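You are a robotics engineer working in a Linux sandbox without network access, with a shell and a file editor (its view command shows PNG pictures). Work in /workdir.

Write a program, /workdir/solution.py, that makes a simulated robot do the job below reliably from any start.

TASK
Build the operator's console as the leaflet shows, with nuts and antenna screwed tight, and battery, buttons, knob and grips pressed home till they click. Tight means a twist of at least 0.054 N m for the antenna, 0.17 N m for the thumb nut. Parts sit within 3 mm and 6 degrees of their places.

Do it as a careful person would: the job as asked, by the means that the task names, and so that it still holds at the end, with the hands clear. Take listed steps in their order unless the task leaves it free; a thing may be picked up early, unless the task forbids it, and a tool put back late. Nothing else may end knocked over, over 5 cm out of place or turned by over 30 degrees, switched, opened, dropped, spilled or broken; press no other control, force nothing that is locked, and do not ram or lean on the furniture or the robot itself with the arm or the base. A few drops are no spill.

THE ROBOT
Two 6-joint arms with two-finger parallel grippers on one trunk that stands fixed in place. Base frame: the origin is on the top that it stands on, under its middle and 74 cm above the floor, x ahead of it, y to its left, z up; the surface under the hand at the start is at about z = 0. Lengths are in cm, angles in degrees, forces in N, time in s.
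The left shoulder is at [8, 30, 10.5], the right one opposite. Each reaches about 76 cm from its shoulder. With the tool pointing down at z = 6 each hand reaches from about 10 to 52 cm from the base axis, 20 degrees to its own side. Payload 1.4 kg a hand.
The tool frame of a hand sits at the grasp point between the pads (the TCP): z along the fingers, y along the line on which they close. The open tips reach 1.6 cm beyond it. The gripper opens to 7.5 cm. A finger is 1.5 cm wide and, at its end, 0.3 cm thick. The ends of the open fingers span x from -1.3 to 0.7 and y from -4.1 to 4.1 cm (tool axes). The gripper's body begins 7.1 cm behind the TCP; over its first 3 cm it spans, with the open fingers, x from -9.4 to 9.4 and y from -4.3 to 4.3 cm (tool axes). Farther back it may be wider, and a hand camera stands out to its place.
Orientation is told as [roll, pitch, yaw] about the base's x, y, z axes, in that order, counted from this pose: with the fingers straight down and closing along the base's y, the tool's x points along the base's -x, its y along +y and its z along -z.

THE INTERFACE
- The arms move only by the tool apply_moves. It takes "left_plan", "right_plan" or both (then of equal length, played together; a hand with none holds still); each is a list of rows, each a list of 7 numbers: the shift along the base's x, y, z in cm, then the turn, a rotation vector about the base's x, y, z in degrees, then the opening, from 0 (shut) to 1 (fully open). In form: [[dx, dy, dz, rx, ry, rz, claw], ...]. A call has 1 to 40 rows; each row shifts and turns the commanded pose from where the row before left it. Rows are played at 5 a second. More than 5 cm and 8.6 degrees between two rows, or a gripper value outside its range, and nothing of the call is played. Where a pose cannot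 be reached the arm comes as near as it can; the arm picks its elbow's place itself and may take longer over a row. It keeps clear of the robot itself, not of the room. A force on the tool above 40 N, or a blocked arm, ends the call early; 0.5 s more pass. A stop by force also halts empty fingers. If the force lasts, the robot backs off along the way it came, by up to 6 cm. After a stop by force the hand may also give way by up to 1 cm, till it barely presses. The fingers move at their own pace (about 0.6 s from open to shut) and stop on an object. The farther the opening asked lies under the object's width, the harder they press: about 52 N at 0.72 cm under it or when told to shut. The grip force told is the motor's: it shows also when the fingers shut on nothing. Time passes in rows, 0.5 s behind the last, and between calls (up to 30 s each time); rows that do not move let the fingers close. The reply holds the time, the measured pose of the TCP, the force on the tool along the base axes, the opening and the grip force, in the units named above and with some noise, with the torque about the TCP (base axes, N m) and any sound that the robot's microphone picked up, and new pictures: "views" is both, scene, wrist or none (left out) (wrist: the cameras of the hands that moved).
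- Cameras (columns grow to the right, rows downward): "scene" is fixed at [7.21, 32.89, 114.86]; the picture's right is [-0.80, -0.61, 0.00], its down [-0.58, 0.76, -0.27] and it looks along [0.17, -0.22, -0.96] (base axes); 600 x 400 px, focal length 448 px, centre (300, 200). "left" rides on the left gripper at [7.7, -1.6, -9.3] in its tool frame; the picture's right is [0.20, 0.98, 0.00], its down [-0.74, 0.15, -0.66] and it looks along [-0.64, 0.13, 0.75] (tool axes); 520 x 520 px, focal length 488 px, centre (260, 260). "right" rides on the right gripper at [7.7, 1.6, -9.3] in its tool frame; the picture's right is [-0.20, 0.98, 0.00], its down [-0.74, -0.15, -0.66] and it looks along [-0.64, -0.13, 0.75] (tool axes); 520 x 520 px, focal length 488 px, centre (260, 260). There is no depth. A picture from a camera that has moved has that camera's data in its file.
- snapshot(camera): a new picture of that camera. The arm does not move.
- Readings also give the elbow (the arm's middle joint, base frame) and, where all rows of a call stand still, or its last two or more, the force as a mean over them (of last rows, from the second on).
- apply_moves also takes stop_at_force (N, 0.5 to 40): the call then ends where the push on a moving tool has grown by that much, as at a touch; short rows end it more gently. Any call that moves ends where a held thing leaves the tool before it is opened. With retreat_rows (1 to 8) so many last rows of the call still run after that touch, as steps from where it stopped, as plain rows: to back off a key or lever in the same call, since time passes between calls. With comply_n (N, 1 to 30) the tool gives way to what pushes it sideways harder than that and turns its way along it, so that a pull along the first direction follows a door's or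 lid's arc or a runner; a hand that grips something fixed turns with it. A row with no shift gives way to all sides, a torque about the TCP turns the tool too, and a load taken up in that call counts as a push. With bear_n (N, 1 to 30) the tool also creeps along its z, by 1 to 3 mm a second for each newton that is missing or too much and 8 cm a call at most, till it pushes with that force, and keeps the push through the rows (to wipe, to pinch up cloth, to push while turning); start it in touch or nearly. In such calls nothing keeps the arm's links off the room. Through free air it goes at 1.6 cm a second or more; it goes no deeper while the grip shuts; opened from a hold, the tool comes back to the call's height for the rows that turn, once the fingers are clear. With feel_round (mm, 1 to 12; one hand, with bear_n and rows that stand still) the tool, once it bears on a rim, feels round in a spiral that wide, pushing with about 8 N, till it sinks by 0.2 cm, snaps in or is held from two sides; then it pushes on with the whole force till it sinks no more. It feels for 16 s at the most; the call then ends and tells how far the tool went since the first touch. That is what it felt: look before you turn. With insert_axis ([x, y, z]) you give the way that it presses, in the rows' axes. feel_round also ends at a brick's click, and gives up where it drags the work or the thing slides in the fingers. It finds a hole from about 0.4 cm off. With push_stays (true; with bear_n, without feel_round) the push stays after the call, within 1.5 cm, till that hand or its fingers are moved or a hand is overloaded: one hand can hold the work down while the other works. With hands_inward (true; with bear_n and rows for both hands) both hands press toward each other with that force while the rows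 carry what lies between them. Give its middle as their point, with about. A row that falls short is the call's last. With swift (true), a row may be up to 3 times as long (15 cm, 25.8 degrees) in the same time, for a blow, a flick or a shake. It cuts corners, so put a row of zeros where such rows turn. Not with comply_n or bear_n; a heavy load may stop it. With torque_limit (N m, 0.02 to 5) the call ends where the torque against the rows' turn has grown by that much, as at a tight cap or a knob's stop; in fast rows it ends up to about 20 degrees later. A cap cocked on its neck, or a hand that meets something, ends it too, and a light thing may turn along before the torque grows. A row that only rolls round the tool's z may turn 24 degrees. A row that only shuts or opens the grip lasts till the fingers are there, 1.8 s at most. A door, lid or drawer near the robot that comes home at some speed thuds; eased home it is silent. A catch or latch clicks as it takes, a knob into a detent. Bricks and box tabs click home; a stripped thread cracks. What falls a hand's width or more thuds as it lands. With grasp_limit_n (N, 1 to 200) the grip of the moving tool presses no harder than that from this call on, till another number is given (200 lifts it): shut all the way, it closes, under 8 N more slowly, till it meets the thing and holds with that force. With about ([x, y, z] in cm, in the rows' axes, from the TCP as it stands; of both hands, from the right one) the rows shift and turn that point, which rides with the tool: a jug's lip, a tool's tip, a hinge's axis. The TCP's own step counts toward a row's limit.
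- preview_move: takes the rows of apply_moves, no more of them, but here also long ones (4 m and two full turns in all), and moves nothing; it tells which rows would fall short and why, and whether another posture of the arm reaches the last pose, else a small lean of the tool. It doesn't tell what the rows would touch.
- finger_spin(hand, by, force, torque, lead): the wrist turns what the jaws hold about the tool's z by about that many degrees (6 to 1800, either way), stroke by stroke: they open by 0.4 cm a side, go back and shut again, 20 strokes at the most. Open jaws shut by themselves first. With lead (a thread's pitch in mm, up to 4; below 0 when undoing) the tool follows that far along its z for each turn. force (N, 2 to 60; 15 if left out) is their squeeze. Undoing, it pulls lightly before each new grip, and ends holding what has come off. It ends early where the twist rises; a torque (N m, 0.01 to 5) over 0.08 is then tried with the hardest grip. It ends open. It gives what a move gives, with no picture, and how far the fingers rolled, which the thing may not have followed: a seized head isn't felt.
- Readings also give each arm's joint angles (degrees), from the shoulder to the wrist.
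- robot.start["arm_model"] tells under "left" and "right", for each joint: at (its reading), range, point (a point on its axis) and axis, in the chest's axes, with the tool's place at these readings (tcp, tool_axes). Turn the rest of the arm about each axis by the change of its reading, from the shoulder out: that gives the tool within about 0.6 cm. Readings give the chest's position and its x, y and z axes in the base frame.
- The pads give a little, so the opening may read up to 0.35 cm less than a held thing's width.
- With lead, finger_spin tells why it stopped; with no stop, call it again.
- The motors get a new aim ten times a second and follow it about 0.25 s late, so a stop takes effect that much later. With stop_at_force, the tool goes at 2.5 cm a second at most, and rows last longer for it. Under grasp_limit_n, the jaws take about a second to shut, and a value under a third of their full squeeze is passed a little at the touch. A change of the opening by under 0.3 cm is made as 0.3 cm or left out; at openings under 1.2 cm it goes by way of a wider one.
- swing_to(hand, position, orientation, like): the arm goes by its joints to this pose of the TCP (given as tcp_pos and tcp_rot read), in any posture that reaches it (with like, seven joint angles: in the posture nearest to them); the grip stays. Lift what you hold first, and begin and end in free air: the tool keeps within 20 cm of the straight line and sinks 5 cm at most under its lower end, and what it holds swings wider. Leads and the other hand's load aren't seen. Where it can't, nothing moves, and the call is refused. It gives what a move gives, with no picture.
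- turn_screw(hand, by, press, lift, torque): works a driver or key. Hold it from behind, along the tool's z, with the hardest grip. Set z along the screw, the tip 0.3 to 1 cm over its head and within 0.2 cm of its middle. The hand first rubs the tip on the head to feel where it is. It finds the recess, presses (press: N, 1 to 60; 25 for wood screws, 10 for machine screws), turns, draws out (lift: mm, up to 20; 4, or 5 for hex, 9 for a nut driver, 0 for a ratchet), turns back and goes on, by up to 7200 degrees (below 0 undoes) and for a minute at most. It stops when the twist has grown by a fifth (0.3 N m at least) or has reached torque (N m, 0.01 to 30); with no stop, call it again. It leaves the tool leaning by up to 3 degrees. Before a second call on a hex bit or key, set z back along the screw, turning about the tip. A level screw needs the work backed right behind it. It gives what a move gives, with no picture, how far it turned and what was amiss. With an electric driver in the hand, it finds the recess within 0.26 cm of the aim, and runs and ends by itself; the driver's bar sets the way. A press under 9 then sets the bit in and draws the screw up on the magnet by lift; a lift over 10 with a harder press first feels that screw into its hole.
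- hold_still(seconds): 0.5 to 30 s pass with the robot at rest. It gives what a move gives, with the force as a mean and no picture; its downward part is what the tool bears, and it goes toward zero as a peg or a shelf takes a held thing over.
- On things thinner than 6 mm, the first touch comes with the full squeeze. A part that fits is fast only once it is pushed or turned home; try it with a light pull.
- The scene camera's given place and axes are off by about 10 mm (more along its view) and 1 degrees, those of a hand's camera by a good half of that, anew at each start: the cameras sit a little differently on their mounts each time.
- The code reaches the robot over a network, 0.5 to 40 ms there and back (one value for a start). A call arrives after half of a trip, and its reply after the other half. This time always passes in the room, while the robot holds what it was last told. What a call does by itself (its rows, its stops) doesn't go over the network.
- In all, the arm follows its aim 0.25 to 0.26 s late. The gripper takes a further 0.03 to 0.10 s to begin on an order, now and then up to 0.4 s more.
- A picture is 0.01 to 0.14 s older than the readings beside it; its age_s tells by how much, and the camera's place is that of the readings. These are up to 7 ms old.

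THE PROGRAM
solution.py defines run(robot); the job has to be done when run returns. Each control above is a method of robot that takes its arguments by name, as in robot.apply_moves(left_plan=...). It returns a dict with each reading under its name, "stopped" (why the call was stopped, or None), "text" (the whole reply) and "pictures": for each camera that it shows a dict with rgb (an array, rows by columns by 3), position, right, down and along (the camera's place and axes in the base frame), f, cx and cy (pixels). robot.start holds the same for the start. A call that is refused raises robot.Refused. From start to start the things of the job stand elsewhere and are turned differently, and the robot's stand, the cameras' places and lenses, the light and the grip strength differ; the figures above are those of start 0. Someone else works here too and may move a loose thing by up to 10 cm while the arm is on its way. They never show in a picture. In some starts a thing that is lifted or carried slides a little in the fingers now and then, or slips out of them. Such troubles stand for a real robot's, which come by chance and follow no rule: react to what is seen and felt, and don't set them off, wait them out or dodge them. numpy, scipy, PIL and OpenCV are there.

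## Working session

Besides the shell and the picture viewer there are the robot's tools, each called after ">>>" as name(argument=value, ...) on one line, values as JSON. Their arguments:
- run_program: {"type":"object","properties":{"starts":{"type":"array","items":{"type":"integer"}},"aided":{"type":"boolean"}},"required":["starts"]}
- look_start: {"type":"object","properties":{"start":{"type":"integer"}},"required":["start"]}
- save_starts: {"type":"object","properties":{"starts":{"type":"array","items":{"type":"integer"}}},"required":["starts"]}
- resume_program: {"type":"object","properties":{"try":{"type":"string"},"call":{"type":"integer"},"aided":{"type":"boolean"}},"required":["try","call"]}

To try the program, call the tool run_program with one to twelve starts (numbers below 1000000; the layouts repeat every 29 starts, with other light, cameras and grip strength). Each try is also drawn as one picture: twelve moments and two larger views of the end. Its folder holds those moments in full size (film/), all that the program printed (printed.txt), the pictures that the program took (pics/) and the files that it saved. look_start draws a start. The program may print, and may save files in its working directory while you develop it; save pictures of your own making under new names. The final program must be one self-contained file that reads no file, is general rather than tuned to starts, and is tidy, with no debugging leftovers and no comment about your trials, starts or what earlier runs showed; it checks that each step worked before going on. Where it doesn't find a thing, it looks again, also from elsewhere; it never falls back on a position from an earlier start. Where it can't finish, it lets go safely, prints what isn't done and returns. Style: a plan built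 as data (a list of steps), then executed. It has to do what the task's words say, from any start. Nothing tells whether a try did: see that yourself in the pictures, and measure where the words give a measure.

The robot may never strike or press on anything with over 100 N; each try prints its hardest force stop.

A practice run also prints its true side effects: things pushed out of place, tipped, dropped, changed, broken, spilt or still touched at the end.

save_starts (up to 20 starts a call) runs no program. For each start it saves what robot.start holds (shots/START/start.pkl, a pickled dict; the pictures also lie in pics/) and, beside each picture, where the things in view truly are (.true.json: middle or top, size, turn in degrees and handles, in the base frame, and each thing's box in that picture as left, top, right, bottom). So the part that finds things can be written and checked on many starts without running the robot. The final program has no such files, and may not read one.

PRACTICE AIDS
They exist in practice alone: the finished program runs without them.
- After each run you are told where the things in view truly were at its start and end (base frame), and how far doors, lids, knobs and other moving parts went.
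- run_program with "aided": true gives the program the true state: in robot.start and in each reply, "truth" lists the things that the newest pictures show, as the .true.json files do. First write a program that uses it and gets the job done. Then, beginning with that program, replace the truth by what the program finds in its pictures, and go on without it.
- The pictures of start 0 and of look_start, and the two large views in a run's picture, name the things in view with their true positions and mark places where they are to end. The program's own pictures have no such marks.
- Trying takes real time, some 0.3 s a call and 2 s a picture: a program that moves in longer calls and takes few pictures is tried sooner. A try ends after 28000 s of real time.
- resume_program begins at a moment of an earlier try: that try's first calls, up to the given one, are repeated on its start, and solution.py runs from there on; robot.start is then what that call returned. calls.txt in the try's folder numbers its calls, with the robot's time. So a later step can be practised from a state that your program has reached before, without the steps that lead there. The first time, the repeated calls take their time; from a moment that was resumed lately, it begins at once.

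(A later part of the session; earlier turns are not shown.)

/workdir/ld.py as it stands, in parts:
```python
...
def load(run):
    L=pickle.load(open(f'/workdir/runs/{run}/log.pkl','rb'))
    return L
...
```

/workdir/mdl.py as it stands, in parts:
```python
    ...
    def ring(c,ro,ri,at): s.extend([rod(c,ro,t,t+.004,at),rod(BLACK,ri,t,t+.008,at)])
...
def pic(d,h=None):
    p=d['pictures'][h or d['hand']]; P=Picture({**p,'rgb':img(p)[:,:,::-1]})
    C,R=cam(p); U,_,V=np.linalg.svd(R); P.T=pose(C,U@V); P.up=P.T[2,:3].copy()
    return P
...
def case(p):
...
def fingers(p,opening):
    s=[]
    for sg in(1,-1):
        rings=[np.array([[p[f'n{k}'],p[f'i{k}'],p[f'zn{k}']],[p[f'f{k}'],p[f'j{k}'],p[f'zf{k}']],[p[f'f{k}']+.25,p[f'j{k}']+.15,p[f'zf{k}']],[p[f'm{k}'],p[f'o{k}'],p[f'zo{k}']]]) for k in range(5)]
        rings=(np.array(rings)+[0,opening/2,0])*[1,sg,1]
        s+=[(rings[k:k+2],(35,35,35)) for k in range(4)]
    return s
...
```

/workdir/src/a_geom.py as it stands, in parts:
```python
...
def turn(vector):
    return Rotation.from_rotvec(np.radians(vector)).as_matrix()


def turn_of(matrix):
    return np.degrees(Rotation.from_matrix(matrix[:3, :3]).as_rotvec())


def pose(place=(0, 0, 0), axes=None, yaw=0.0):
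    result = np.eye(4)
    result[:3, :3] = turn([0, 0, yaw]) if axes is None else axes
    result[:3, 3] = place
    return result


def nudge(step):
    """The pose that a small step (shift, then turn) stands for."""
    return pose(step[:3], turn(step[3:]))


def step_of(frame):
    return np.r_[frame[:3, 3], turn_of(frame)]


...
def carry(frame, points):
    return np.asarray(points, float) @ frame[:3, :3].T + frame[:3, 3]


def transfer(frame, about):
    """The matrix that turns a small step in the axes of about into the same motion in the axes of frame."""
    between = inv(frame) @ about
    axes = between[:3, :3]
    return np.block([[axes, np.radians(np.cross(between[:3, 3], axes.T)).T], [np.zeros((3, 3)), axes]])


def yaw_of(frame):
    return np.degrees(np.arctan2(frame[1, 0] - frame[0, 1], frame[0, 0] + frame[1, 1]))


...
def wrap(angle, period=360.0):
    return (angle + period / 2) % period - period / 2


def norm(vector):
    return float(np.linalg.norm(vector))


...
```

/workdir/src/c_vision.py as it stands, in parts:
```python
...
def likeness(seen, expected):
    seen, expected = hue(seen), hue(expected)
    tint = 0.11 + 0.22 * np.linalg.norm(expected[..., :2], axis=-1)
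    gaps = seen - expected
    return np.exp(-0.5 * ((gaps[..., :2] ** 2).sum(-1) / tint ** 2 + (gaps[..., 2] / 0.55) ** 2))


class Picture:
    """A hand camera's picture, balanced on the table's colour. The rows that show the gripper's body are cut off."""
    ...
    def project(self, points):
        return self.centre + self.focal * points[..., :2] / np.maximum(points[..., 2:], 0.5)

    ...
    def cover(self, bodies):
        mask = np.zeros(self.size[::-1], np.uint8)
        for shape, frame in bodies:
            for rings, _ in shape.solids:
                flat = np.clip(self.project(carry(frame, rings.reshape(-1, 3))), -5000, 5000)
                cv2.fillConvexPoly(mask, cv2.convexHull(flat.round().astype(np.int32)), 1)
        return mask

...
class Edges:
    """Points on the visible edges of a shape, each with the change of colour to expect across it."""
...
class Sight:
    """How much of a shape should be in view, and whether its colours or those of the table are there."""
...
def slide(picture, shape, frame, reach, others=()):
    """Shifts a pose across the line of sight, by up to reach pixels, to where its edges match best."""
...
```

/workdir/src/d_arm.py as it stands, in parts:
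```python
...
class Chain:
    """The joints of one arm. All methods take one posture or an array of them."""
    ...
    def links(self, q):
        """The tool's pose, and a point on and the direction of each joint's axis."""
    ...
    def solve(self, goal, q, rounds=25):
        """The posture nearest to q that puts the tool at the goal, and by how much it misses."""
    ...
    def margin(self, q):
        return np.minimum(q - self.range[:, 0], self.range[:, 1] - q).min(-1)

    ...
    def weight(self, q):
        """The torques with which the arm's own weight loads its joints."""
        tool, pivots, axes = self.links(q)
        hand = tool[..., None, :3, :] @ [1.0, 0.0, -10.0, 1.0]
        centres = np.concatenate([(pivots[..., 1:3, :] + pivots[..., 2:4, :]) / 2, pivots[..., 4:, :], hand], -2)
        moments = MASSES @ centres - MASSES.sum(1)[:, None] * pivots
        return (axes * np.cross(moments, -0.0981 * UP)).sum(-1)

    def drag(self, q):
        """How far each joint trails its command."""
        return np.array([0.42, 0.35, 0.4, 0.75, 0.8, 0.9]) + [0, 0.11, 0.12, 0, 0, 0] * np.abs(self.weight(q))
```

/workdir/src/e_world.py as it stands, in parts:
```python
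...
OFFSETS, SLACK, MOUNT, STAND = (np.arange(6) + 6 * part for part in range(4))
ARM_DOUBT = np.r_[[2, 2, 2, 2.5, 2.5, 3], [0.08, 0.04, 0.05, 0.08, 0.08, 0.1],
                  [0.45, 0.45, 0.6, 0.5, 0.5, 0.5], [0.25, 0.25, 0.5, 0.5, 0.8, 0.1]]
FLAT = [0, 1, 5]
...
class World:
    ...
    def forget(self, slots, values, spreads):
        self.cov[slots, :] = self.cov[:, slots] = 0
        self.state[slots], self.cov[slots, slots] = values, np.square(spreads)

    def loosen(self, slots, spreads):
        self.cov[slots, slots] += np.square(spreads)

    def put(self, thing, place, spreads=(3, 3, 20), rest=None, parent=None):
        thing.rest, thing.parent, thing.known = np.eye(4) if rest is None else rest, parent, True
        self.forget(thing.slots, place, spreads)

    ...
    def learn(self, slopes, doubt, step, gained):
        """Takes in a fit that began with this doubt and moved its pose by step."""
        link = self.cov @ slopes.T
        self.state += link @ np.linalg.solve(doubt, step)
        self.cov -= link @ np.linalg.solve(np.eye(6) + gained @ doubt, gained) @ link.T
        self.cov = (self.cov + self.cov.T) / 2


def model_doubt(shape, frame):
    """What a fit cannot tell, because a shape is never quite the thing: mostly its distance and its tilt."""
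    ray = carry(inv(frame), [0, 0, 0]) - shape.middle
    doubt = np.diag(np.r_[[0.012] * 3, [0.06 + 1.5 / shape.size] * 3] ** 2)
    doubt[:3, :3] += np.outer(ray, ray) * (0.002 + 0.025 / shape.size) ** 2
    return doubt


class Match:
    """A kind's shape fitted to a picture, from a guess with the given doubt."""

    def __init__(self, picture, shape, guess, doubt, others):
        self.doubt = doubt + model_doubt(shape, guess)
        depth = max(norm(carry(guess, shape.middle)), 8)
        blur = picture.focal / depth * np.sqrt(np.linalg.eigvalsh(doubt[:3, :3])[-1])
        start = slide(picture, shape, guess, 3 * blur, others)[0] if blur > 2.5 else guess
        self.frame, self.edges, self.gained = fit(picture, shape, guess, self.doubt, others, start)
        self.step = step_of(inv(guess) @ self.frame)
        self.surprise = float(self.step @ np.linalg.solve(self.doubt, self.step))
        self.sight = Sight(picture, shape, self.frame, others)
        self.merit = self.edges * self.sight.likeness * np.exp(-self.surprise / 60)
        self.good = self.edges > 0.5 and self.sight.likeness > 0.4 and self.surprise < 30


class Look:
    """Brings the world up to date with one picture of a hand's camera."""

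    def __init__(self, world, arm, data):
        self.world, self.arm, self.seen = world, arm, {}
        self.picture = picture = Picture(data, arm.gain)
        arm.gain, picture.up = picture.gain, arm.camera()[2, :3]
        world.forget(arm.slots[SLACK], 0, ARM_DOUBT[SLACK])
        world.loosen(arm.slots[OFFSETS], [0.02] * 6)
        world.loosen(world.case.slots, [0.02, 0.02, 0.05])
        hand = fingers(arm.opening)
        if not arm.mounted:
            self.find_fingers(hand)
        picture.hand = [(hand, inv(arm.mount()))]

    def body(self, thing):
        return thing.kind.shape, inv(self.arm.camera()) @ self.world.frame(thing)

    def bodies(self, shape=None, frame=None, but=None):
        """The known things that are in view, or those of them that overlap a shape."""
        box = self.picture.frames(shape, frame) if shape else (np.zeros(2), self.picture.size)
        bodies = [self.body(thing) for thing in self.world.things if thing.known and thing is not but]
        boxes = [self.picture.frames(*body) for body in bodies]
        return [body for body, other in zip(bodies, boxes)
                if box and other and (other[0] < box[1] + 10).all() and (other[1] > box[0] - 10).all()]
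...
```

```bash
cd /workdir && python - <<'EOF'
s=open('src/e_world.py').read()
a=s.index('class Match:')
s=s[:a]+'''class Match:
    """A shape fitted to a picture, from a guess with the given doubt."""

    def __init__(self, picture, shape, guess, doubt, others, start=None):
        self.doubt = doubt + model_doubt(shape, guess)
        depth = max(norm(carry(guess, shape.middle)), 8)
        blur = picture.focal / depth * np.sqrt(np.linalg.eigvalsh(doubt[:3, :3])[-1])
        if start is None and blur > 2.5:
            start = slide(picture, shape, guess, 3 * blur, others)[0]
        self.frame, self.edges, self.gained = fit(picture, shape, guess, self.doubt, others, start)
        self.step = step_of(inv(guess) @ self.frame)
        self.surprise = float(self.step @ np.linalg.solve(self.doubt, self.step))
        self.sight = Sight(picture, shape, self.frame, others)
        self.merit = self.edges * self.sight.likeness * np.exp(-self.surprise / 60)
        self.good = self.edges > 0.5 and self.sight.likeness > 0.4 and self.surprise < 30


class Look:
    """Brings the world up to date with one picture of a hand's camera."""

    def __init__(self, world, arm, data):
        self.world, self.arm, self.seen = world, arm, {}
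        self.picture = picture = Picture(data, arm.gain)
        arm.gain, picture.up = picture.gain, arm.camera()[2, :3]
        world.forget(arm.slots[SLACK], 0, ARM_DOUBT[SLACK])
        world.loosen(arm.slots[OFFSETS], [0.02] * 6)
        world.loosen(world.case.slots, [0.02, 0.02, 0.05])
        hand = fingers(arm.opening)
        if not arm.mounted:
            self.find_fingers(hand)
        picture.hand = [(hand, inv(arm.mount()))]

    def body(self, thing):
        return thing.kind.shape, inv(self.arm.camera()) @ self.world.frame(thing)

    def around(self, shape, frame, things):
        """Those of the things that overlap a shape in the picture."""
        box = self.picture.frames(shape, frame)
        bodies = [self.body(thing) for thing in things if thing.known and box]
        boxes = [self.picture.frames(*body) for body in bodies]
        return [body for body, other in zip(bodies, boxes)
                if other and (other[0] < box[1] + 10).all() and (other[1] > box[0] - 10).all()]

    def find_fingers(self, hand):
        """Where the fingers appear tells how the camera sits on the hand."""
        slopes = np.zeros((6, len(self.world.state)))
        slopes[:, self.arm.slots[MOUNT]] = -transfer(np.eye(4), self.arm.mount())
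        match = Match(self.picture, hand, inv(self.arm.mount()), slopes @ self.world.cov @ slopes.T, [])
        note("fingers", self.arm.name, match.edges, match.surprise, match.step)  #dbg
        if match.edges > 0.45 and match.surprise < 30:
            self.world.learn(slopes, match.doubt, match.step, match.gained)
            self.arm.mounted = True

    def track(self, thing, shift=0.0, start=None):
        """Fits a known thing where it should be, or within shift of that; forgets it where it has gone."""
        world = self.world
        shape, frame = self.body(thing)
        others = self.around(shape, frame, [other for other in world.things if other is not thing])
        sight = Sight(self.picture, shape, frame, others)
        if sight.area < 200 or (sight.share < 0.5 and sight.area < 5000) or norm(frame[:3, 3]) > 65:
            return False
        slopes = world.slopes(self.arm, world.frame(thing), thing)
        spreads = np.array([shift, shift, min(10, 60 / shape.size) * shift])
        leeway = slopes[:, thing.slots] * spreads
        match = Match(self.picture, shape, frame, slopes @ world.cov @ slopes.T + leeway @ leeway.T, others, start)
        note("  track", thing.kind.name, shift, "edges", match.edges, "like", match.sight.likeness, "surprise", match.surprise, "share", sight.share, "bare", sight.bare, match.step[:3], match.good)  #dbg
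        if match.good:
            world.loosen(thing.slots, spreads)
            world.learn(slopes, match.doubt, match.step, match.gained)
            self.seen[thing] = match
        elif not shift and not thing.parent:
            return self.track(thing, 0.7)
        elif sight.bare > 0.6 and not thing.parent and thing is not world.case:
            thing.known = False
        return match.good

    def track_all(self):
        for thing in self.world.things:
            if thing.known and self.picture.frames(*self.body(thing)):
                self.track(thing)

    def on_table(self, pixels, height):
        camera = self.arm.camera()
        rays = self.picture.rays(pixels) @ camera[:3, :3].T
        return camera[:3, 3] + rays * (height - camera[2, 3]) / np.minimum(rays[..., 2:], -0.05)

    def place_of(self, frame, rest):
        """The place on the table that a pose in the camera's frame stands for."""
        ground = frame @ inv(rest)
        return [*self.on_table(self.picture.project(ground[:3, 3]), 0)[:2], yaw_of(self.arm.camera() @ ground)]

    def blobs(self):
        """The patches that are neither table nor anything seen, largest first, each with its free outline."""
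        picture = self.picture
        taken = picture.cover([*picture.hand, *(self.body(thing) for thing in self.seen)])
        taken = cv2.dilate(taken, np.ones((9, 9), np.uint8)) > 0
        mask = cv2.morphologyEx((~picture.bare & ~taken).astype(np.uint8), cv2.MORPH_OPEN, np.ones((3, 3), np.uint8))
        free = cv2.erode((~taken).astype(np.uint8), np.ones((5, 5), np.uint8), borderValue=0) > 0
        count, labels, stats, _ = cv2.connectedComponentsWithStats(mask)
        for number in sorted(range(1, count), key=lambda number: -stats[number, 4]):
            if stats[number, 4] > 120:
                blob = (labels == number).astype(np.uint8)
                outline = max(cv2.findContours(blob, cv2.RETR_EXTERNAL, cv2.CHAIN_APPROX_NONE)[0], key=len)[:, 0]
                yield np.argwhere(blob)[:, ::-1], outline, free[outline[:, 1], outline[:, 0]]

    def guesses(self, kind, pixels, outline, free):
        """The poses, in the camera's frame, in which a thing of this kind could have made the patch."""
        shape, whole = kind.shape, free.mean() > 0.9
        chords = np.roll(self.on_table(outline, 1), -8, 0) - self.on_table(outline, 1)
        square = np.degrees(np.angle(((chords[:, 0] + 1j * chords[:, 1]) ** 4)[free & np.roll(free, -8)].sum())) / 4
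        for rest in [np.eye(4)]:
            middle = carry(rest, shape.middle)
            spot = self.on_table(pixels.mean(0), 0.7 * middle[2])
            yaws = square + np.arange(0, kind.period or 1, 90)
            for yaw in np.r_[yaws - 22, yaws, yaws + 22] if kind.period and shape.size < 16 else yaws:
                frame = inv(self.arm.camera()) @ pose([*spot[:2], 0], yaw=yaw) @ pose([*-middle[:2], 0]) @ rest
                area = Sight(self.picture, shape, frame).area
                if (0.35 if whole else 0.2) * area < len(pixels) < 2.2 * area:
                    reach = shape.size * (0.16 if whole else 0.32) * self.picture.focal / norm(frame[:3, 3])
                    yield *slide(self.picture, shape, frame, reach), rest

    def identify(self, kind, blob):
        """The best fits of a kind to a patch, each with its rest."""
        for frame, _, rest in sorted(self.guesses(kind, *blob), key=lambda guess: -guess[1])[:3]:
            x, y, yaw = self.place_of(frame, rest)
            ground = pose([x, y, 0], yaw=yaw)
            slopes = self.world.slopes(self.arm, ground @ rest)
            leeway = transfer(ground @ rest, ground)[:, FLAT] * [0.5, 0.5, min(12, 80 / kind.shape.size)]
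            doubt = slopes @ self.world.cov @ slopes.T + leeway @ leeway.T
            frame = inv(self.arm.camera()) @ ground @ rest
            yield Match(self.picture, kind.shape, frame, doubt, self.around(kind.shape, frame, self.seen), frame), rest

    def discover(self):
        """Finds out what the patches are that nothing accounts for."""
        world = self.world
        for blob in self.blobs():
            pixels = blob[0][::len(blob[0]) // 300 + 1]
            spot = self.on_table(pixels.mean(0), 0)
            claimed = self.picture.cover([self.body(thing) for thing in self.seen])[pixels[:, 1], pixels[:, 0]]
            if claimed.mean() > 0.5 or norm(spot - self.arm.camera()[:3, 3]) > 60:
                continue
            colours, found = self.picture.smooth[pixels[:, 1], pixels[:, 0]], []
            for kind in KINDS.values():
                missing = [thing for thing in world.things if thing.kind is kind and thing not in self.seen
                           and not thing.parent and thing is not self.arm.held]
                if missing and likeness(colours[:, None], 0.85 * kind.palette).max(1).mean() > 0.45:
                    found += [(match, rest, missing) for match, rest in self.identify(kind, blob)]
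            note(" blob", len(blob[0]), spot[:2], [(e[2][0].kind.name, round(e[0].merit, 2), round(e[0].edges, 2), round(e[0].sight.share, 2)) for e in sorted(found, key=lambda e: -e[0].merit)[:3]])  #dbg
            match, rest, missing = max(found, key=lambda entry: entry[0].merit, default=(None, None, None))
            if match and match.good and match.edges > 0.62 and match.merit > 0.4 and (
                    match.sight.share > 0.75 or match.sight.area > 15000):
                place = self.place_of(match.frame, rest)
                thing = min(missing, key=lambda one: norm(world.state[one.slots[:2]] - place[:2]) if one.known else 3)
                note(" FOUND", thing.kind.name, np.array(place), thing.known and world.state[thing.slots])  #dbg
                world.put(thing, place, (10, 10, 60), rest)
                self.track(thing, start=match.frame)
'''
open('src/e_world.py','w').write(s)
EOF
cat > src/f_hand.py <<'EOF'
class Trouble(Exception):
    """Something did not go as planned; the step is taken up again from what is seen."""


class Arm:
    """One arm. Postures are angles of its links, as they would read without the play of the gears."""

    def __init__(self, robot, world, name):
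        self.robot, self.world, self.name = robot, world, name
        self.side = 1 if name == "left" else -1
        self.chain = Chain(robot.start["arm_model"][name], np.array(robot.start["chest position"]))
        self.slots = np.arange(len(ARM_DOUBT)) + (name == "right") * len(ARM_DOUBT)
        self.gain, self.mounted = np.float32([0.87, 0.94, 1.03]), False
        self.held = self.hold = self.link = None
        self.lag, self.claw = np.zeros((2, 6)), 1.0
        self.read(robot.start)
        self.aim, self.synced = self.q.copy(), False

    def read(self, reply):
        axes = Rotation.from_euler("xyz", reply[self.name + "_tcp_rot"], degrees=True).as_matrix() @ DOWN
        angles = np.array(reply[self.name + "_joint angles"])[JOINTS]
        self.q = self.chain.solve(pose(reply[self.name + "_tcp_pos"], axes), angles)[0]
        self.link = self.q if self.link is None else np.clip(self.link, self.q - PLAY, self.q + PLAY)
        self.opening, self.reply = reply[self.name + "_opening"], reply
        return reply

    def error(self, q):
        state = self.world.state[self.slots]
        return state[OFFSETS] + state[SLACK] + SAG * self.chain.weight(q)

    def true(self, q):
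        return q + self.error(q)

    def stand(self):
        return nudge(self.world.state[self.slots[STAND]])

    def mount(self):
        return MOUNTS[self.name] @ nudge(self.world.state[self.slots[MOUNT]])

    def tool(self, q=None):
        return self.stand() @ self.chain.place(self.true(self.link if q is None else q))

    def camera(self):
        return self.tool() @ self.mount()

    def grip(self):
        """The pose of what the hand holds, in the tool's frame."""
        return self.mount() @ self.hold

    def posture(self, goal, near=None):
        """The postures that bring the tool to the goals, and how far they stay from the joints' limits."""
        goal = inv(self.stand()) @ goal
        if near is None:
            away = goal[..., :2, 3] - self.chain.pivots[0, :2]
            near = np.tile([0.0, 15, 85, 65, 90, 0], away.shape[:-1] + (1,))
            near[..., 0] = -np.degrees(np.arctan2(away[..., 1], away[..., 0]))
            near[..., 5] = wrap(np.degrees(np.arctan2(-goal[..., 0, 1], goal[..., 1, 1])) + near[..., 0])
        q, miss = self.chain.solve(goal, near)
        q = wrap(q - self.error(q))
        return q, np.where(miss < 0.02, self.chain.margin(q), -10)

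    def play(self, aims, **options):
        """Commands these joint angles, one for each row or more where they lie too far apart."""
        ends = np.array([self.aim, *aims])
        counts = np.ceil(1.08 * strides(self.chain.place(ends))).clip(1).astype(int)
        aims = np.vstack([ends[:1], *(np.linspace(a, b, count + 1)[1:] for a, b, count in zip(ends, ends[1:], counts))])
        frames = self.chain.place(aims)
        rows = [[*map(float, b[:3, 3] - a[:3, 3]), *map(float, turn_of(b[:3, :3] @ a[:3, :3].T)), float(self.claw)]
                for a, b in zip(frames, frames[1:])]
        for first in range(0, len(rows), 40):
            reply = self.robot.apply_moves(**{self.name + "_plan": rows[first:first + 40]}, **options)
            self.aim = aims[min(first + 40, len(rows))]
            self.read(reply)
            if reply["stopped"]:
                note("STOPPED", reply["stopped"])  #dbg
                self.aim, self.synced = self.q.copy(), False
                break
        return reply

    def lead(self, q, way):
        """How far the command has to lead a link that is to move this way."""
        return way * (self.chain.drag(q) + PLAY + np.where(way > 0, self.lag[0], self.lag[1]))

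    def move(self, path, pace=0.9, free=True, **options):
        """Moves through postures at a share of full speed and eases into the last."""
        path = np.array([self.link, *path])
        fine = np.vstack([path[:1], *(np.linspace(a, b, 9)[1:] for a, b in zip(path, path[1:]))])
        marks = np.r_[0, np.cumsum(strides(self.chain.place(fine)) + 1e-6)] / pace
        count = int(np.ceil(marks[-1] + 1))
        left = np.arange(count)[::-1]
        left = np.where(left < 2, left ** 2 / 3, left - 0.9).clip(0, marks[-1])
        rows = np.array([np.interp(marks[-1] - left, marks, joint) for joint in fine.T]).T
        aims, link, offset, way = [], self.link, self.aim - self.link, np.zeros(6)
        for row in rows:
            moving = np.abs(row - link) > 0.06
            way = np.where(moving, np.sign(row - link), way)
            link = np.where(moving, row, link)
            aims.append(row + np.where(way == 0, 0.7 * offset, self.lead(row, way)))
        before, self.link = self.link, link
        reply = self.play(aims, **options)
        if free and not reply["stopped"]:
            late = way * (rows[-1] + way * PLAY - self.q) * (np.abs(self.link - before) > 0.6)
            self.lag += 0.2 * np.clip(late, -0.5, 0.5) * [way > 0, way < 0]
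        return reply

    def sync(self):
        """Makes the commanded pose known again, after a stop or after the robot has moved by itself."""
        frame = self.chain.place(self.q)
        angles = Rotation.from_matrix(frame[:3, :3] @ DOWN).as_euler("xyz", degrees=True)
        self.aim, self.synced = self.q.copy(), True
        self.read(self.robot.swing_to(hand=self.name, position=frame[:3, 3].tolist(), orientation=angles.tolist(),
                                      like=np.insert(self.q, 2, 0).tolist()))

    def spread(self, opening, **options):
        self.claw = float(np.clip(opening / WIDEST, 0, 1))
        return self.play([self.aim], **options)


def strides(frames):
    """The steps between poses, in units of the longest row."""
    shifts = np.linalg.norm(np.diff(frames[:, :3, 3], axis=0), axis=1)
    turns = np.degrees(np.arccos(np.clip(((frames[1:, :3, :3] * frames[:-1, :3, :3]).sum((1, 2)) - 1) / 2, -1, 1)))
    return np.maximum(shifts / 5, turns / 8.6)
EOF
cat > src/g_paths.py <<'EOF'
# ----------------------------------------------------------------------------------------------
# Room to move: the hand as a cloud of balls, everything else as upright boxes with round corners
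# ----------------------------------------------------------------------------------------------

PARK = np.array([0.0, -35.0, 110.0, 60.0, 90.0, 0.0])
CRUISE = 8.5


def between(a, b, spacing):
    return np.linspace(a, b, int(np.linalg.norm(np.subtract(b, a), axis=-1).max() / spacing) + 2)


def finger_cloud():
    rings = np.vstack([between(a, b, 0.9)[:-1] for a, b in zip(FINGER, FINGER[1:])])
    return np.vstack([between(ring[a], ring[b], 0.7) for ring in rings for a, b in ((0, 1), (3, 2))])


def body_cloud():
    under = [(x, y, -7.9, 0.8) for x in np.linspace(-8.7, 8.7, 14) for y in np.linspace(-3.7, 3.7, 7)]
    sides = [(x, y, -10.5, 2.3) for x in np.linspace(-7.6, 7.9, 6) for y in (-2.5, 2.5)]
    return np.array(under + sides + [(-4.4, 0, -14, 5.5)])


FINGER_CLOUD, BODY_CLOUD = finger_cloud(), body_cloud()


def hand_cloud(opening):
    one = np.c_[FINGER_CLOUD + [0, opening / 2, 0], np.zeros(len(FINGER_CLOUD))]
    return np.vstack([one, one * [1, -1, 1, 1], BODY_CLOUD])


def part_cloud(kind, frame):
    """The sides and the underside of a part."""
    points = []
    for rings, _ in kind.bulk:
        rings = rings[:, ::2] if rings.shape[1] > 12 and np.ptp(rings[0], axis=0).max() < 5 else rings
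        lines = [*zip(rings[0], rings[-1]), *zip(rings[0], np.roll(rings[0], 1, 0)), *zip(rings[0], rings[0, ::-1])]
        points += [between(a, b, 1.0) for a, b in lines]
    points = np.unique((np.vstack(points) / 0.3).round(), axis=0) * 0.3
    return np.c_[carry(frame, points), np.zeros(len(points))]


def boxes_of(kind, ground, rest):
    """Rows of x, y, yaw, half length, half width, corner radius, bottom and top."""
    rows = []
    for rings, _ in kind.bulk:
        points = carry(rest, rings.reshape(-1, 3))
        low, high = points.min(0), points.max(0)
        half, middle = (high - low)[:2] / 2, (high + low) / 2
        corner = (half.sum() - np.abs(points - middle)[:, :2].sum(1).max()) / (2 - np.sqrt(2))
        rows.append([*carry(ground, middle)[:2], yaw_of(ground), *half, min(corner, *half), -1, high[2]])
    return rows


class Room:
    """What an arm has to keep clear of."""

    def __init__(self, arm, wall, but=None):
        self.arm, world = arm, arm.world
        self.boxes = [[0, 0, 0, 5.5, 5.5, 5.5, -1, 13], [0, 0, 0, 4, 4, 4, -1, 200],
                      [0, wall + 50, 0, 200, 50, 0, -1, 200], [8, -30 * arm.side, 0, 22, 7, 5, 14, 50]]
        for y in (-30, 30):
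            self.boxes += [[6, y, 0, 4, 10.5, 0.5, -1, 2.5], [6.5, y, 0, 5.5, 5.5, 5.5, -1, 16]]
        for thing in world.things:
            if thing.known and thing is not but:
                self.boxes += boxes_of(thing.kind, world.ground(thing), thing.rest)

    def gaps(self, balls, table=True):
        """How far each ball (x, y, z, radius) stays from everything, up to 3 cm."""
        flat = balls.reshape(-1, 4).astype(np.float32)
        x, y, z, radius = np.ascontiguousarray(flat.T)
        gaps = np.minimum(z - radius, 3) if table else np.full(len(z), 3.0)
        low, high = (flat[:, :3] - flat[:, 3:]).min(0) - 3, (flat[:, :3] + flat[:, 3:]).max(0) + 3
        for cx, cy, yaw, length, width, corner, bottom, top in self.boxes:
            cos, sin = np.cos(np.radians(yaw)), np.sin(np.radians(yaw))
            dx, dy = abs(cos) * length + abs(sin) * width, abs(sin) * length + abs(cos) * width
            if cx + dx < low[0] or cx - dx > high[0] or cy + dy < low[1] or cy - dy > high[1] or top < low[2]:
                continue
            near = np.flatnonzero((np.abs(x - cx) - radius < dx + 3) & (np.abs(y - cy) - radius < dy + 3)
                                  & (z - radius < top + 3))
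            u = np.abs((x[near] - cx) * cos + (y[near] - cy) * sin) - length + corner
            v = np.abs((y[near] - cy) * cos - (x[near] - cx) * sin) - width + corner
            side = np.hypot(u.clip(0), v.clip(0)) + np.maximum(u, v).clip(None, 0) - corner
            over = np.maximum(z[near] - top, bottom - z[near])
            gap = np.hypot(side.clip(0), over.clip(0)) + np.maximum(side, over).clip(None, 0)
            gaps[near] = np.minimum(gaps[near], gap - radius[near])
        return gaps.reshape(balls.shape[:-1])

    def balls(self, postures, cloud):
        tool, pivots, _ = self.arm.chain.links(self.arm.true(postures))
        tool, pivots = self.arm.stand() @ tool, carry(self.arm.stand(), pivots)
        points = cloud[:, :3] @ tool[:, :3, :3].swapaxes(1, 2) + tool[:, None, :3, 3]
        points = np.concatenate([points, pivots[:, 2:5], (pivots[:, 2:3] + pivots[:, 3:4]) / 2], 1)
        radii = np.broadcast_to(np.r_[cloud[:, 3], 6, 5, 4.5, 5][:, None], points.shape[:2] + (1,))
        return np.concatenate([points, radii], 2)

    def clearance(self, postures, cloud, table=True):
        return self.gaps(self.balls(postures, cloud), table).min(1) if len(postures) else np.zeros(0)

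    def column(self, q, height):
        """Postures straight above q, a centimetre apart; beyond the wrist's reach the shoulder lifts the hand."""
        arm, count = self.arm, int(np.ceil(max(height, 0.01)))
        goals = np.array([pose(UP * rise) @ arm.tool(q) for rise in np.linspace(0, height, count + 1)])
        postures, margins = arm.posture(goals, q)
        postures[0] = q
        for number in range(1, count + 1):
            if margins[number] < 2 or np.abs(postures[number] - postures[number - 1]).max() > 9:
                last = postures[number - 1]
                lever = norm(arm.tool(last)[:2, 3] - arm.chain.pivots[0, :2]) - 2
                postures[number], margins[number + 1:] = last - np.eye(6)[1] * np.degrees(height / count / lever), 0
        return postures

    def route(self, start, goal, cloud, level=0.0):
        """A way up, across and down again, as low as it can be but not under level; None if there is none."""
        lows = [(ball[:, 2] - ball[:, 3]).min() for ball in self.balls(np.array([start, goal]), cloud)]
        for top in np.arange(max(level, min(lows)), max(22, min(lows) + 1), 1.5):
            up, down = self.column(start, max(top - lows[0], 0)), self.column(goal, max(top - lows[1], 0))
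            count = int(4 * strides(self.arm.chain.place(np.linspace(up[-1], down[-1], 6))).sum()) + 2
            across = np.linspace(up[-1], down[-1], min(count, 60))
            balls = self.balls(across, cloud)
            if (balls[..., 2] - balls[..., 3]).min() > level - 0.5 and self.gaps(balls).min() > 1.2:
                return [*up[1:], *down[::-1]]
        return None

    def viewpoint(self, spot, distance):
        """A posture from which the hand's camera looks down on a spot as steeply as it can."""
        arm = self.arm
        views = [(slant, turn([0, 0, bearing]) @ turn([0, slant, 0]) @ turn([0, 0, roll]) @ DOWN)
                 for slant in (0, 12, 24, 36) for bearing in range(0, 360 if slant else 1, 45)
                 for roll in range(0, 360, 30)]
        cameras = np.array([pose(spot - axes @ [0, -0.08 * distance, distance], axes) for _, axes in views])
        postures, margins = arm.posture(cameras @ inv(arm.mount()))
        costs = np.array([slant for slant, _ in views]) + 0.08 * np.abs(postures - arm.link).max(1)
        usable = np.flatnonzero(margins > 4)
        balls = self.balls(postures[usable], hand_cloud(WIDEST)[::3]) if len(usable) else np.zeros((0, 1, 4))
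        usable = usable[(self.gaps(balls).min(1) > 2.9) & (balls[..., 2].min(1) > CRUISE)] if len(usable) else usable
        return postures[usable[costs[usable].argmin()]] if len(usable) else None
EOF
cat > src/h_job.py <<'EOF'
# ----------------------------------------------------------------------------------------------
# The job
# ----------------------------------------------------------------------------------------------

class Job:
    def __init__(self, robot):
        self.robot, self.world = robot, World()
        self.arms = [Arm(robot, self.world, name) for name in ("left", "right")]
        self.wall = None

    def room(self, arm, but=None):
        return Room(arm, self.wall or 45, but)

    def look(self, arm, reply=None):
        reply = reply if reply and arm.name in reply.get("pictures", {}) else self.robot.snapshot(camera=arm.name)
        look = Look(self.world, arm, reply["pictures"][arm.name])
        look.track_all()
        look.discover()
        if self.world.case.known and self.wall is None:
            self.wall = self.world.frame(self.world.case)[1, 3] + 58
        shown(look)  #dbg
        return look

    def cloud(self, arm):
        cloud = hand_cloud(max(arm.opening, arm.claw * WIDEST))
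        return np.vstack([cloud, part_cloud(arm.held.kind, arm.grip())]) if arm.held else cloud

    def travel(self, arm, goal, level=CRUISE, **options):
        for other in self.arms:
            if other is not arm and np.abs(other.link - PARK).max() > 5 and goal is not PARK:
                self.travel(other, PARK)
        room, cloud = self.room(arm), self.cloud(arm)
        path = room.route(arm.link, goal, cloud, level)
        if path is None:
            first, second = room.route(arm.link, PARK, cloud, level), room.route(PARK, goal, cloud, level)
            if first is None or second is None:
                raise Trouble("there is no free way for the arm")
            path = first + second
        if not arm.synced:
            arm.sync()
        reply = arm.move(path, **options)
        if reply["stopped"]:
            raise Trouble(reply["stopped"])
        return reply

    def view(self, spot, distance=34.0):
        """Looks down on a spot of the table with the nearer hand."""
        spot = np.array([*spot[:2], 0.0])
        for arm in sorted(self.arms, key=lambda one: -one.side * spot[1]):
            for reach in (distance, 0.85 * distance):
                posture = self.room(arm).viewpoint(spot, reach)
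                if posture is not None:
                    arm.claw = 1.0
                    return self.look(arm, self.travel(arm, posture, views="wrist"))
        return None

    def survey(self, done, shift=0.0):
        """Looks over the table, side by side and from the middle outward, until done() says so."""
        for side in (1, -1):
            for lane, y in enumerate((8, 26, 44, 60)):
                for x in (47, 30, 13)[::1 if lane % 2 else -1]:
                    middle = self.world.state[self.world.case.slots[1]] if self.world.case.known else 0
                    if done():
                        return
                    if abs(side * y - middle) < 58:
                        self.view([x + shift, side * (y + shift)])
EOF
cat > harness.py <<'EOF'
# development only: logging around the real program
import pickle as _pk, time as _tm, os as _os
np.set_printoptions(precision=2, suppress=True, linewidth=220)
_LOG = None
_STATE = dict(calls=0, clock=0.0, looks=0, last=None)
def note(*items):
    global _LOG
    if _LOG is None: _LOG = open(_os.environ.get("NOTES", "notes.txt"), "w", buffering=1)
    print(f"[{_STATE['calls']} {_STATE['clock']:.0f}s]", *(f"{x:.2f}" if isinstance(x, (float, np.floating)) else x for x in items), file=_LOG)
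def _pack(reply):
    d = {k: v for k, v in reply.items() if k != "pictures"}
    d["pictures"] = {c: {**{a: b for a, b in p.items() if a != "rgb"}, "png": cv2.imencode(".png", p["rgb"][:, :, ::-1])[1]} for c, p in (reply.get("pictures") or {}).items()}
    return d
class Recorder:
    def __init__(s, robot, calls=0):
        s._r = robot; s.start = robot.start; s.Refused = robot.Refused; _STATE["calls"] = calls
        s._f = open("log.pkl", "wb"); _pk.dump(("start", {}, _pack(robot.start)), s._f)
    def __getattr__(s, name):
        if name.startswith("_"): raise AttributeError(name)
        def call(**k):
            reply = getattr(s._r, name)(**k)
            _STATE["calls"] += 1; _STATE["clock"] = reply.get("clock", _STATE["clock"])
            _pk.dump((name, k, _pack(reply)), s._f); s._f.flush()
            extra = [l for l in reply["text"].split("\n") if not l.startswith(("clock", "left", "right", "chest", "taken"))]
            if extra and name != "snapshot": note("TEXT", name, extra)
            return reply
        return call
def shown(look):
    P = look.picture; im = (255 * np.clip(P.smooth[:, :, ::-1] / 200, 0, 1) ** 0.7).astype(np.uint8)
    im = cv2.resize(im, None, fx=2, fy=2, interpolation=cv2.INTER_CUBIC)
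    things = [t for t in look.world.things if t.known and P.frames(*look.body(t))]
    hand = P.hand
    items = [(*look.body(t), look.around(*look.body(t), [o for o in things if o is not t]), (255, 0, 255) if t in look.seen else (0, 0, 255), hand) for t in things]
    items += [(*b, [], (0, 255, 0), [h for h in hand if h is not b]) for b in hand]
    for shape, frame, others, colour, P.hand in items:
        for px in Edges(P, shape, frame, others, most=500).pixels:
            x, y = np.round((px + .5) * 2 - .5).astype(int); im[y:y + 2, x:x + 2] = colour
    P.hand = hand
    _os.makedirs("looks", exist_ok=True); cv2.imwrite(f"looks/{_STATE['calls']:04d}.jpg", im, [1, 88])
    note("LOOK", look.arm.name, look.arm.tool()[:3, 3], "seen", [t.kind.name for t in look.seen])
EOF
cat > build.py <<'EOF'
import sys,glob,re
src="\n\n".join(open(f).read() for f in sorted(glob.glob('/workdir/src/*.py')))
if sys.argv[1:]==['final']:
    src="".join(l for l in src.splitlines(True) if not l.rstrip().endswith('#dbg'))
    open('/workdir/solution.py','w').write(src)
else:
    lib=src+"\n\n"+open('/workdir/harness.py').read()
    open('/workdir/lib.py','w').write(lib)
    if sys.argv[1:]: open('/workdir/solution.py','w').write(lib+"\n\n"+open(sys.argv[1]).read())
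EOF
cat > x_survey.py <<'EOF'
def run(robot):
    job=Job(Recorder(robot));w=job.world;t0=_tm.process_time()
    for arm in job.arms: job.look(arm,robot.start)
    job.survey(lambda:False)
    print('missing',[t.kind.name for t in w.things if not t.known],'cpu',round(_tm.process_time()-t0))
    for t in w.things: note('AT',t.kind.name,t.known,w.state[t.slots])
    for a in job.arms: note(w.state[a.slots],a.lag)
EOF
python build.py x_survey.py; export OMP_NUM_THREADS=1; mkdir -p scratch; cd scratch; cat > ../t18.py <<'EOF'
import sys;sys.path.insert(0,'/workdir')
from lib import *
import ld,time,lib
L=ld.load(sys.argv[1])
def unpack(d): return {**d,'pictures':{c:{**p,'rgb':cv2.imdecode(p['png'],1)[:,:,::-1]} for c,p in d['pictures'].items()}}
class R: start=unpack(L[0])
job=Job(R);w=job.world;t0=time.time()
print(job.arms[0].tool(PARK)[:3],job.arms[0].chain.links(PARK)[1])
for a in job.arms: job.look(a,R.start)
for i,d in enumerate(L):
    h=d.get('hand')
    if h in d['pictures'] and d['tag']!='fingers':
        lib._STATE['calls']=i;a=job.arms[h=='right'];a.read(d);job.look(a,unpack(d))
print(time.time()-t0)
for t in w.things:
    tr=[x for x in L[0]['truth'] if x['name']==t.kind.name];s=w.state[t.slots]
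    print(t.kind.name,t.known,s,min([np.subtract(s[:2],x['centre'][:2]) for x in tr],key=norm,default=None))
for a in job.arms: print(w.state[a.slots])
EOF
python ../t18.py 007_start2
```

```text
[[-0.71 -0.    0.7  28.64]
 [ 0.    1.    0.   30.  ]
 [-0.7   0.   -0.71 24.01]] [[ 5.99 30.    6.4 ]
 [ 7.99 29.99 10.49]
 [-7.16 30.   32.12]
 [14.95 29.99 44.25]
 [22.98 30.   41.81]
 [22.68 30.   36.53]]
28.958531856536865
case True [ 31.26 -11.72 -89.7 ] None
leaflet True [ 53.88 -18.84 -90.77] None
dish False [0. 0. 0.] None
face panel True [ 39.48  18.3  -90.28] [-0.42  0.4 ]
circuit board True [  44.7   -34.2  -177.26] [-0.1  0.4]
joystick module True [17.3   3.67 -2.98] [-0.4   0.17]
joystick module True [ 11.44 -14.19 -13.77] [-0.26  0.21]
radio module True [ 46.62 -11.01 148.84] [-0.28  0.39]
battery True [ 48.68  -4.67 -33.93] [-0.32  0.43]
antenna False [0. 0. 0.] [-30.3  54.1]
dust boot True [26.56 17.26 -1.37] [-0.44  0.36]
dust boot True [ 15.29 -43.81 -10.66] [-0.11  0.19]
stop button True [ 17.31 -24.62  23.58] None
ball grip True [  9.42  15.5  -29.24] [-0.58  0.3 ]
ball grip True [ 17.74 -33.79 -28.29] [  7.74 -48.99]
dial knob True [22.99  4.4  -8.32] None
thumb nut True [ 20.25 -17.28  19.11] [-0.25  0.22]
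thumb nut True [ 41.43 -45.41 -22.35] [-0.07  0.29]
green button True [ 32.3  -29.86  35.15] [-0.2   0.24]
yellow button True [27.49  4.69 49.51] [-0.31  0.29]
blue button True [ 49.42 -18.86  34.35] [-0.18  0.44]
white button True [19.97 -4.17 -9.48] [-0.33  0.23]
[-0.64 -0.2  -0.1   1.57 -0.77 -5.57  0.    0.01  0.    0.01 -0.02 -0.05 -0.07 -0.33 -0.14  0.25 -0.19 -0.06  0.19 -0.02 -0.35  0.25 -0.24 -0.01]
[ 0.55  0.16  0.03 -0.64  0.66  2.35 -0.03  0.01  0.01 -0.01  0.02 -0.05  0.06 -0.12  0.55  1.33 -0.31  0.27 -0.23  0.05 -0.2   0.02 -0.82 -0.02]
```

```bash
cd /workdir/scratch && grep FOUND notes.txt | cut -c1-110 | tail -12; grep -E "blob" notes.txt | grep -E "antenna|dish" | head -8; grep -E "blob [0-9]+ \[ ?(29|30|31)\.[0-9]* +-5" notes.txt | head -5; grep fingers notes.txt; grep track notes.txt | grep -c True;  grep track notes.txt | grep False | cut -c1-170 | head -20; export OMP_NUM_THREADS=1; for r in 007_start7 007_start10 007_start14; do python ../t18.py $r | grep -E "False|^[0-9]"; grep -c FOUND notes.txt; grep fingers notes.txt; done
```

```text
[9 0s]  FOUND face panel [ 39.08  17.72 -91.44] False
[10 0s]  FOUND thumb nut [ 19.18 -17.45  16.95] False
[25 0s]  FOUND battery [ 47.63  -5.78 -36.49] False
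[30 0s]  FOUND ball grip [  8.94  15.47 -21.87] False
[54 0s]  FOUND circuit board [  44.62  -34.02 -177.18] False
[63 0s]  FOUND leaflet [ 53.86 -17.45 -90.8 ] False
[64 0s]  FOUND stop button [ 17.29 -24.6   24.27] False
[64 0s]  FOUND joystick module [ 11.46 -14.18 -13.54] False
[66 0s]  FOUND dust boot [ 15.2  -43.72 -10.53] False
[66 0s]  FOUND ball grip [ 17.65 -33.7   -9.23] False
[74 0s]  FOUND thumb nut [ 41.46 -45.37 -19.84] False
[76 0s]  FOUND green button [ 32.3  -29.84  39.98] False
[0 0s]  blob 64484 [41.45 24.39] [('face panel', np.float64(0.39), 0.48, np.float64(0.3)), ('dish', np.float64(0.09), 0.3, np.float64(0.91)), ('face panel', np.float64(0.04), 0.07, np.float64(0.34))]
[4 0s]  blob 16757 [35.17 10.76] [('face panel', np.float64(0.05), 0.15, np.float64(0.46)), ('dish', np.float64(0.05), 0.1, np.float64(0.52)), ('face panel', np.float64(0.03), 0.1, np.float64(0.58))]
[4 0s]  blob 1174 [27.01  2.78] [('yellow button', np.float64(0.65), 0.9, np.float64(1.0)), ('thumb nut', np.float64(0.31), 0.63, np.float64(1.0)), ('antenna', np.float64(0.06), 0.23, np.float64(1.0))]
[5 0s]  blob 29409 [36.19  9.78] [('dish', np.float64(0.08), 0.4, np.float64(0.53)), ('face panel', np.float64(0.07), 0.12, np.float64(0.23)), ('face panel', np.float64(0.07), 0.12, np.float64(0.22))]
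[6 0s]  blob 14889 [27.39 -6.33] [('leaflet', np.float64(0.15), 0.37, np.float64(0.15)), ('dish', np.float64(0.14), 0.45, np.float64(0.76)), ('face panel', np.float64(0.1), 0.41, np.float64(0.26))]
[7 0s]  blob 19828 [37.85  9.68] [('dish', np.float64(0.13), 0.32, np.float64(0.77)), ('circuit board', np.float64(0.04), 0.21, np.float64(0.79)), ('face panel', np.float64(0.02), 0.1, np.float64(0.31))]
[8 0s]  blob 26295 [38.41 10.7 ] [('face panel', np.float64(0.18), 0.26, np.float64(0.39)), ('face panel', np.float64(0.16), 0.23, np.float64(0.39)), ('dish', np.float64(0.12), 0.36, np.float64(0.91))]
[9 0s]  blob 31291 [38.76 12.08] [('face panel', np.float64(0.68), 0.93, np.float64(0.74)), ('face panel', np.float64(0.15), 0.31, np.float64(0.82)), ('dish', np.float64(0.13), 0.32, np.float64(0.99))]
[70 0s]  blob 2476 [ 29.4  -55.23] []
[71 0s]  blob 2590 [ 31.18 -55.96] []
[74 0s]  blob 464 [ 31.12 -54.99] []
[0 0s] fingers left 0.90 0.82 [-0.33  0.18 -0.17 -0.13 -0.09  0.07]
[0 0s] fingers right 0.55 3.83 [ 0.03  0.01 -0.72  0.53 -0.54 -0.28]
279
[29 0s]   track dial knob 0.00 edges 0.18 like 0.72 surprise 3.33 share 0.50 bare 0.78 [0.01 0.19 0.13] False
[31 0s]   track dust boot 0.00 edges 0.41 like 0.83 surprise 0.77 share 0.69 bare 0.02 [-0.01  0.01  0.01] False
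[31 0s]   track dust boot 0.70 edges 0.40 like 0.83 surprise 0.42 share 0.69 bare 0.02 [-0.    0.02  0.03] False
[31 0s]   track dial knob 0.00 edges 0.43 like 0.74 surprise 5.36 share 1.00 bare 0.42 [-0.01  0.03  0.21] False
[40 0s]   track joystick module 0.00 edges 0.29 like 0.59 surprise 12.02 share 0.68 bare 0.23 [-0.14 -0.12  0.02] False
[41 0s]   track yellow button 0.00 edges 0.91 like 0.22 surprise 2.01 share 0.53 bare 0.00 [ 0.14  0.01 -0.12] False
[41 0s]   track yellow button 0.70 edges 0.89 like 0.22 surprise 0.34 share 0.53 bare 0.00 [ 0.02  0.   -0.06] False
[43 0s]   track thumb nut 0.00 edges 0.48 like 0.25 surprise 7.47 share 0.71 bare 0.00 [0.24 0.09 0.22] False
[43 0s]   track thumb nut 0.70 edges 0.48 like 0.25 surprise 1.48 share 0.71 bare 0.00 [0.27 0.13 0.22] False
[44 0s]   track thumb nut 0.00 edges 0.77 like 0.34 surprise 5.00 share 0.88 bare 0.03 [0.21 0.06 0.19] False
[44 0s]   track thumb nut 0.70 edges 0.78 like 0.35 surprise 1.22 share 0.88 bare 0.03 [0.24 0.07 0.22] False
[46 0s]   track yellow button 0.00 edges 0.86 like 0.40 surprise 3.01 share 1.00 bare 0.00 [ 0.24 -0.03 -0.27] False
[46 0s]   track yellow button 0.70 edges 0.91 like 0.39 surprise 3.30 share 1.00 bare 0.00 [ 0.1  -0.   -0.16] False
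[68 0s]   track case 0.00 edges 0.49 like 0.88 surprise 1.90 share 0.03 bare 0.00 [-0.01 -0.1  -0.02] False
27.28125309944153
leaflet False [0. 0. 0.] None
dish False [0. 0. 0.] None
stop button False [0. 0. 0.] None
dial knob False [54.88  6.41 27.79] None
green button False [0. 0. 0.] [-12.6  39.1]
20
[0 0s] fingers left 0.77 3.12 [-0.04  0.65  0.13  0.37  0.21  0.04]
[0 0s] fingers right 0.84 2.09 [-0.63  0.12  0.18  0.25 -0.04  0.2 ]
26.16737961769104
leaflet False [0. 0. 0.] None
dish False [0. 0. 0.] None
ball grip False [0. 0. 0.] [-18.4   1.4]
dial knob False [0. 0. 0.] None
thumb nut False [0. 0. 0.] [-14.3  -7.4]
17
[0 0s] fingers left 0.75 0.89 [-0.25  0.07  0.24 -0.14  0.05 -0.35]
[0 0s] fingers right 0.55 3.53 [-0.12  0.55 -0.05 -0.44 -0.24  0.54]
24.58233666419983
dish False [0. 0. 0.] None
21
[0 0s] fingers left 0.91 3.85 [-0.3  -0.11 -0.34  0.12  0.74 -0.03]
[0 0s] fingers right 0.39 4.57 [ 0.34 -0.85  0.18  0.02  0.31 -0.09]
[46 0s] fingers right 0.49 1.81 [ 0.4  -0.16  0.02 -0.03  0.39  0.46]
```

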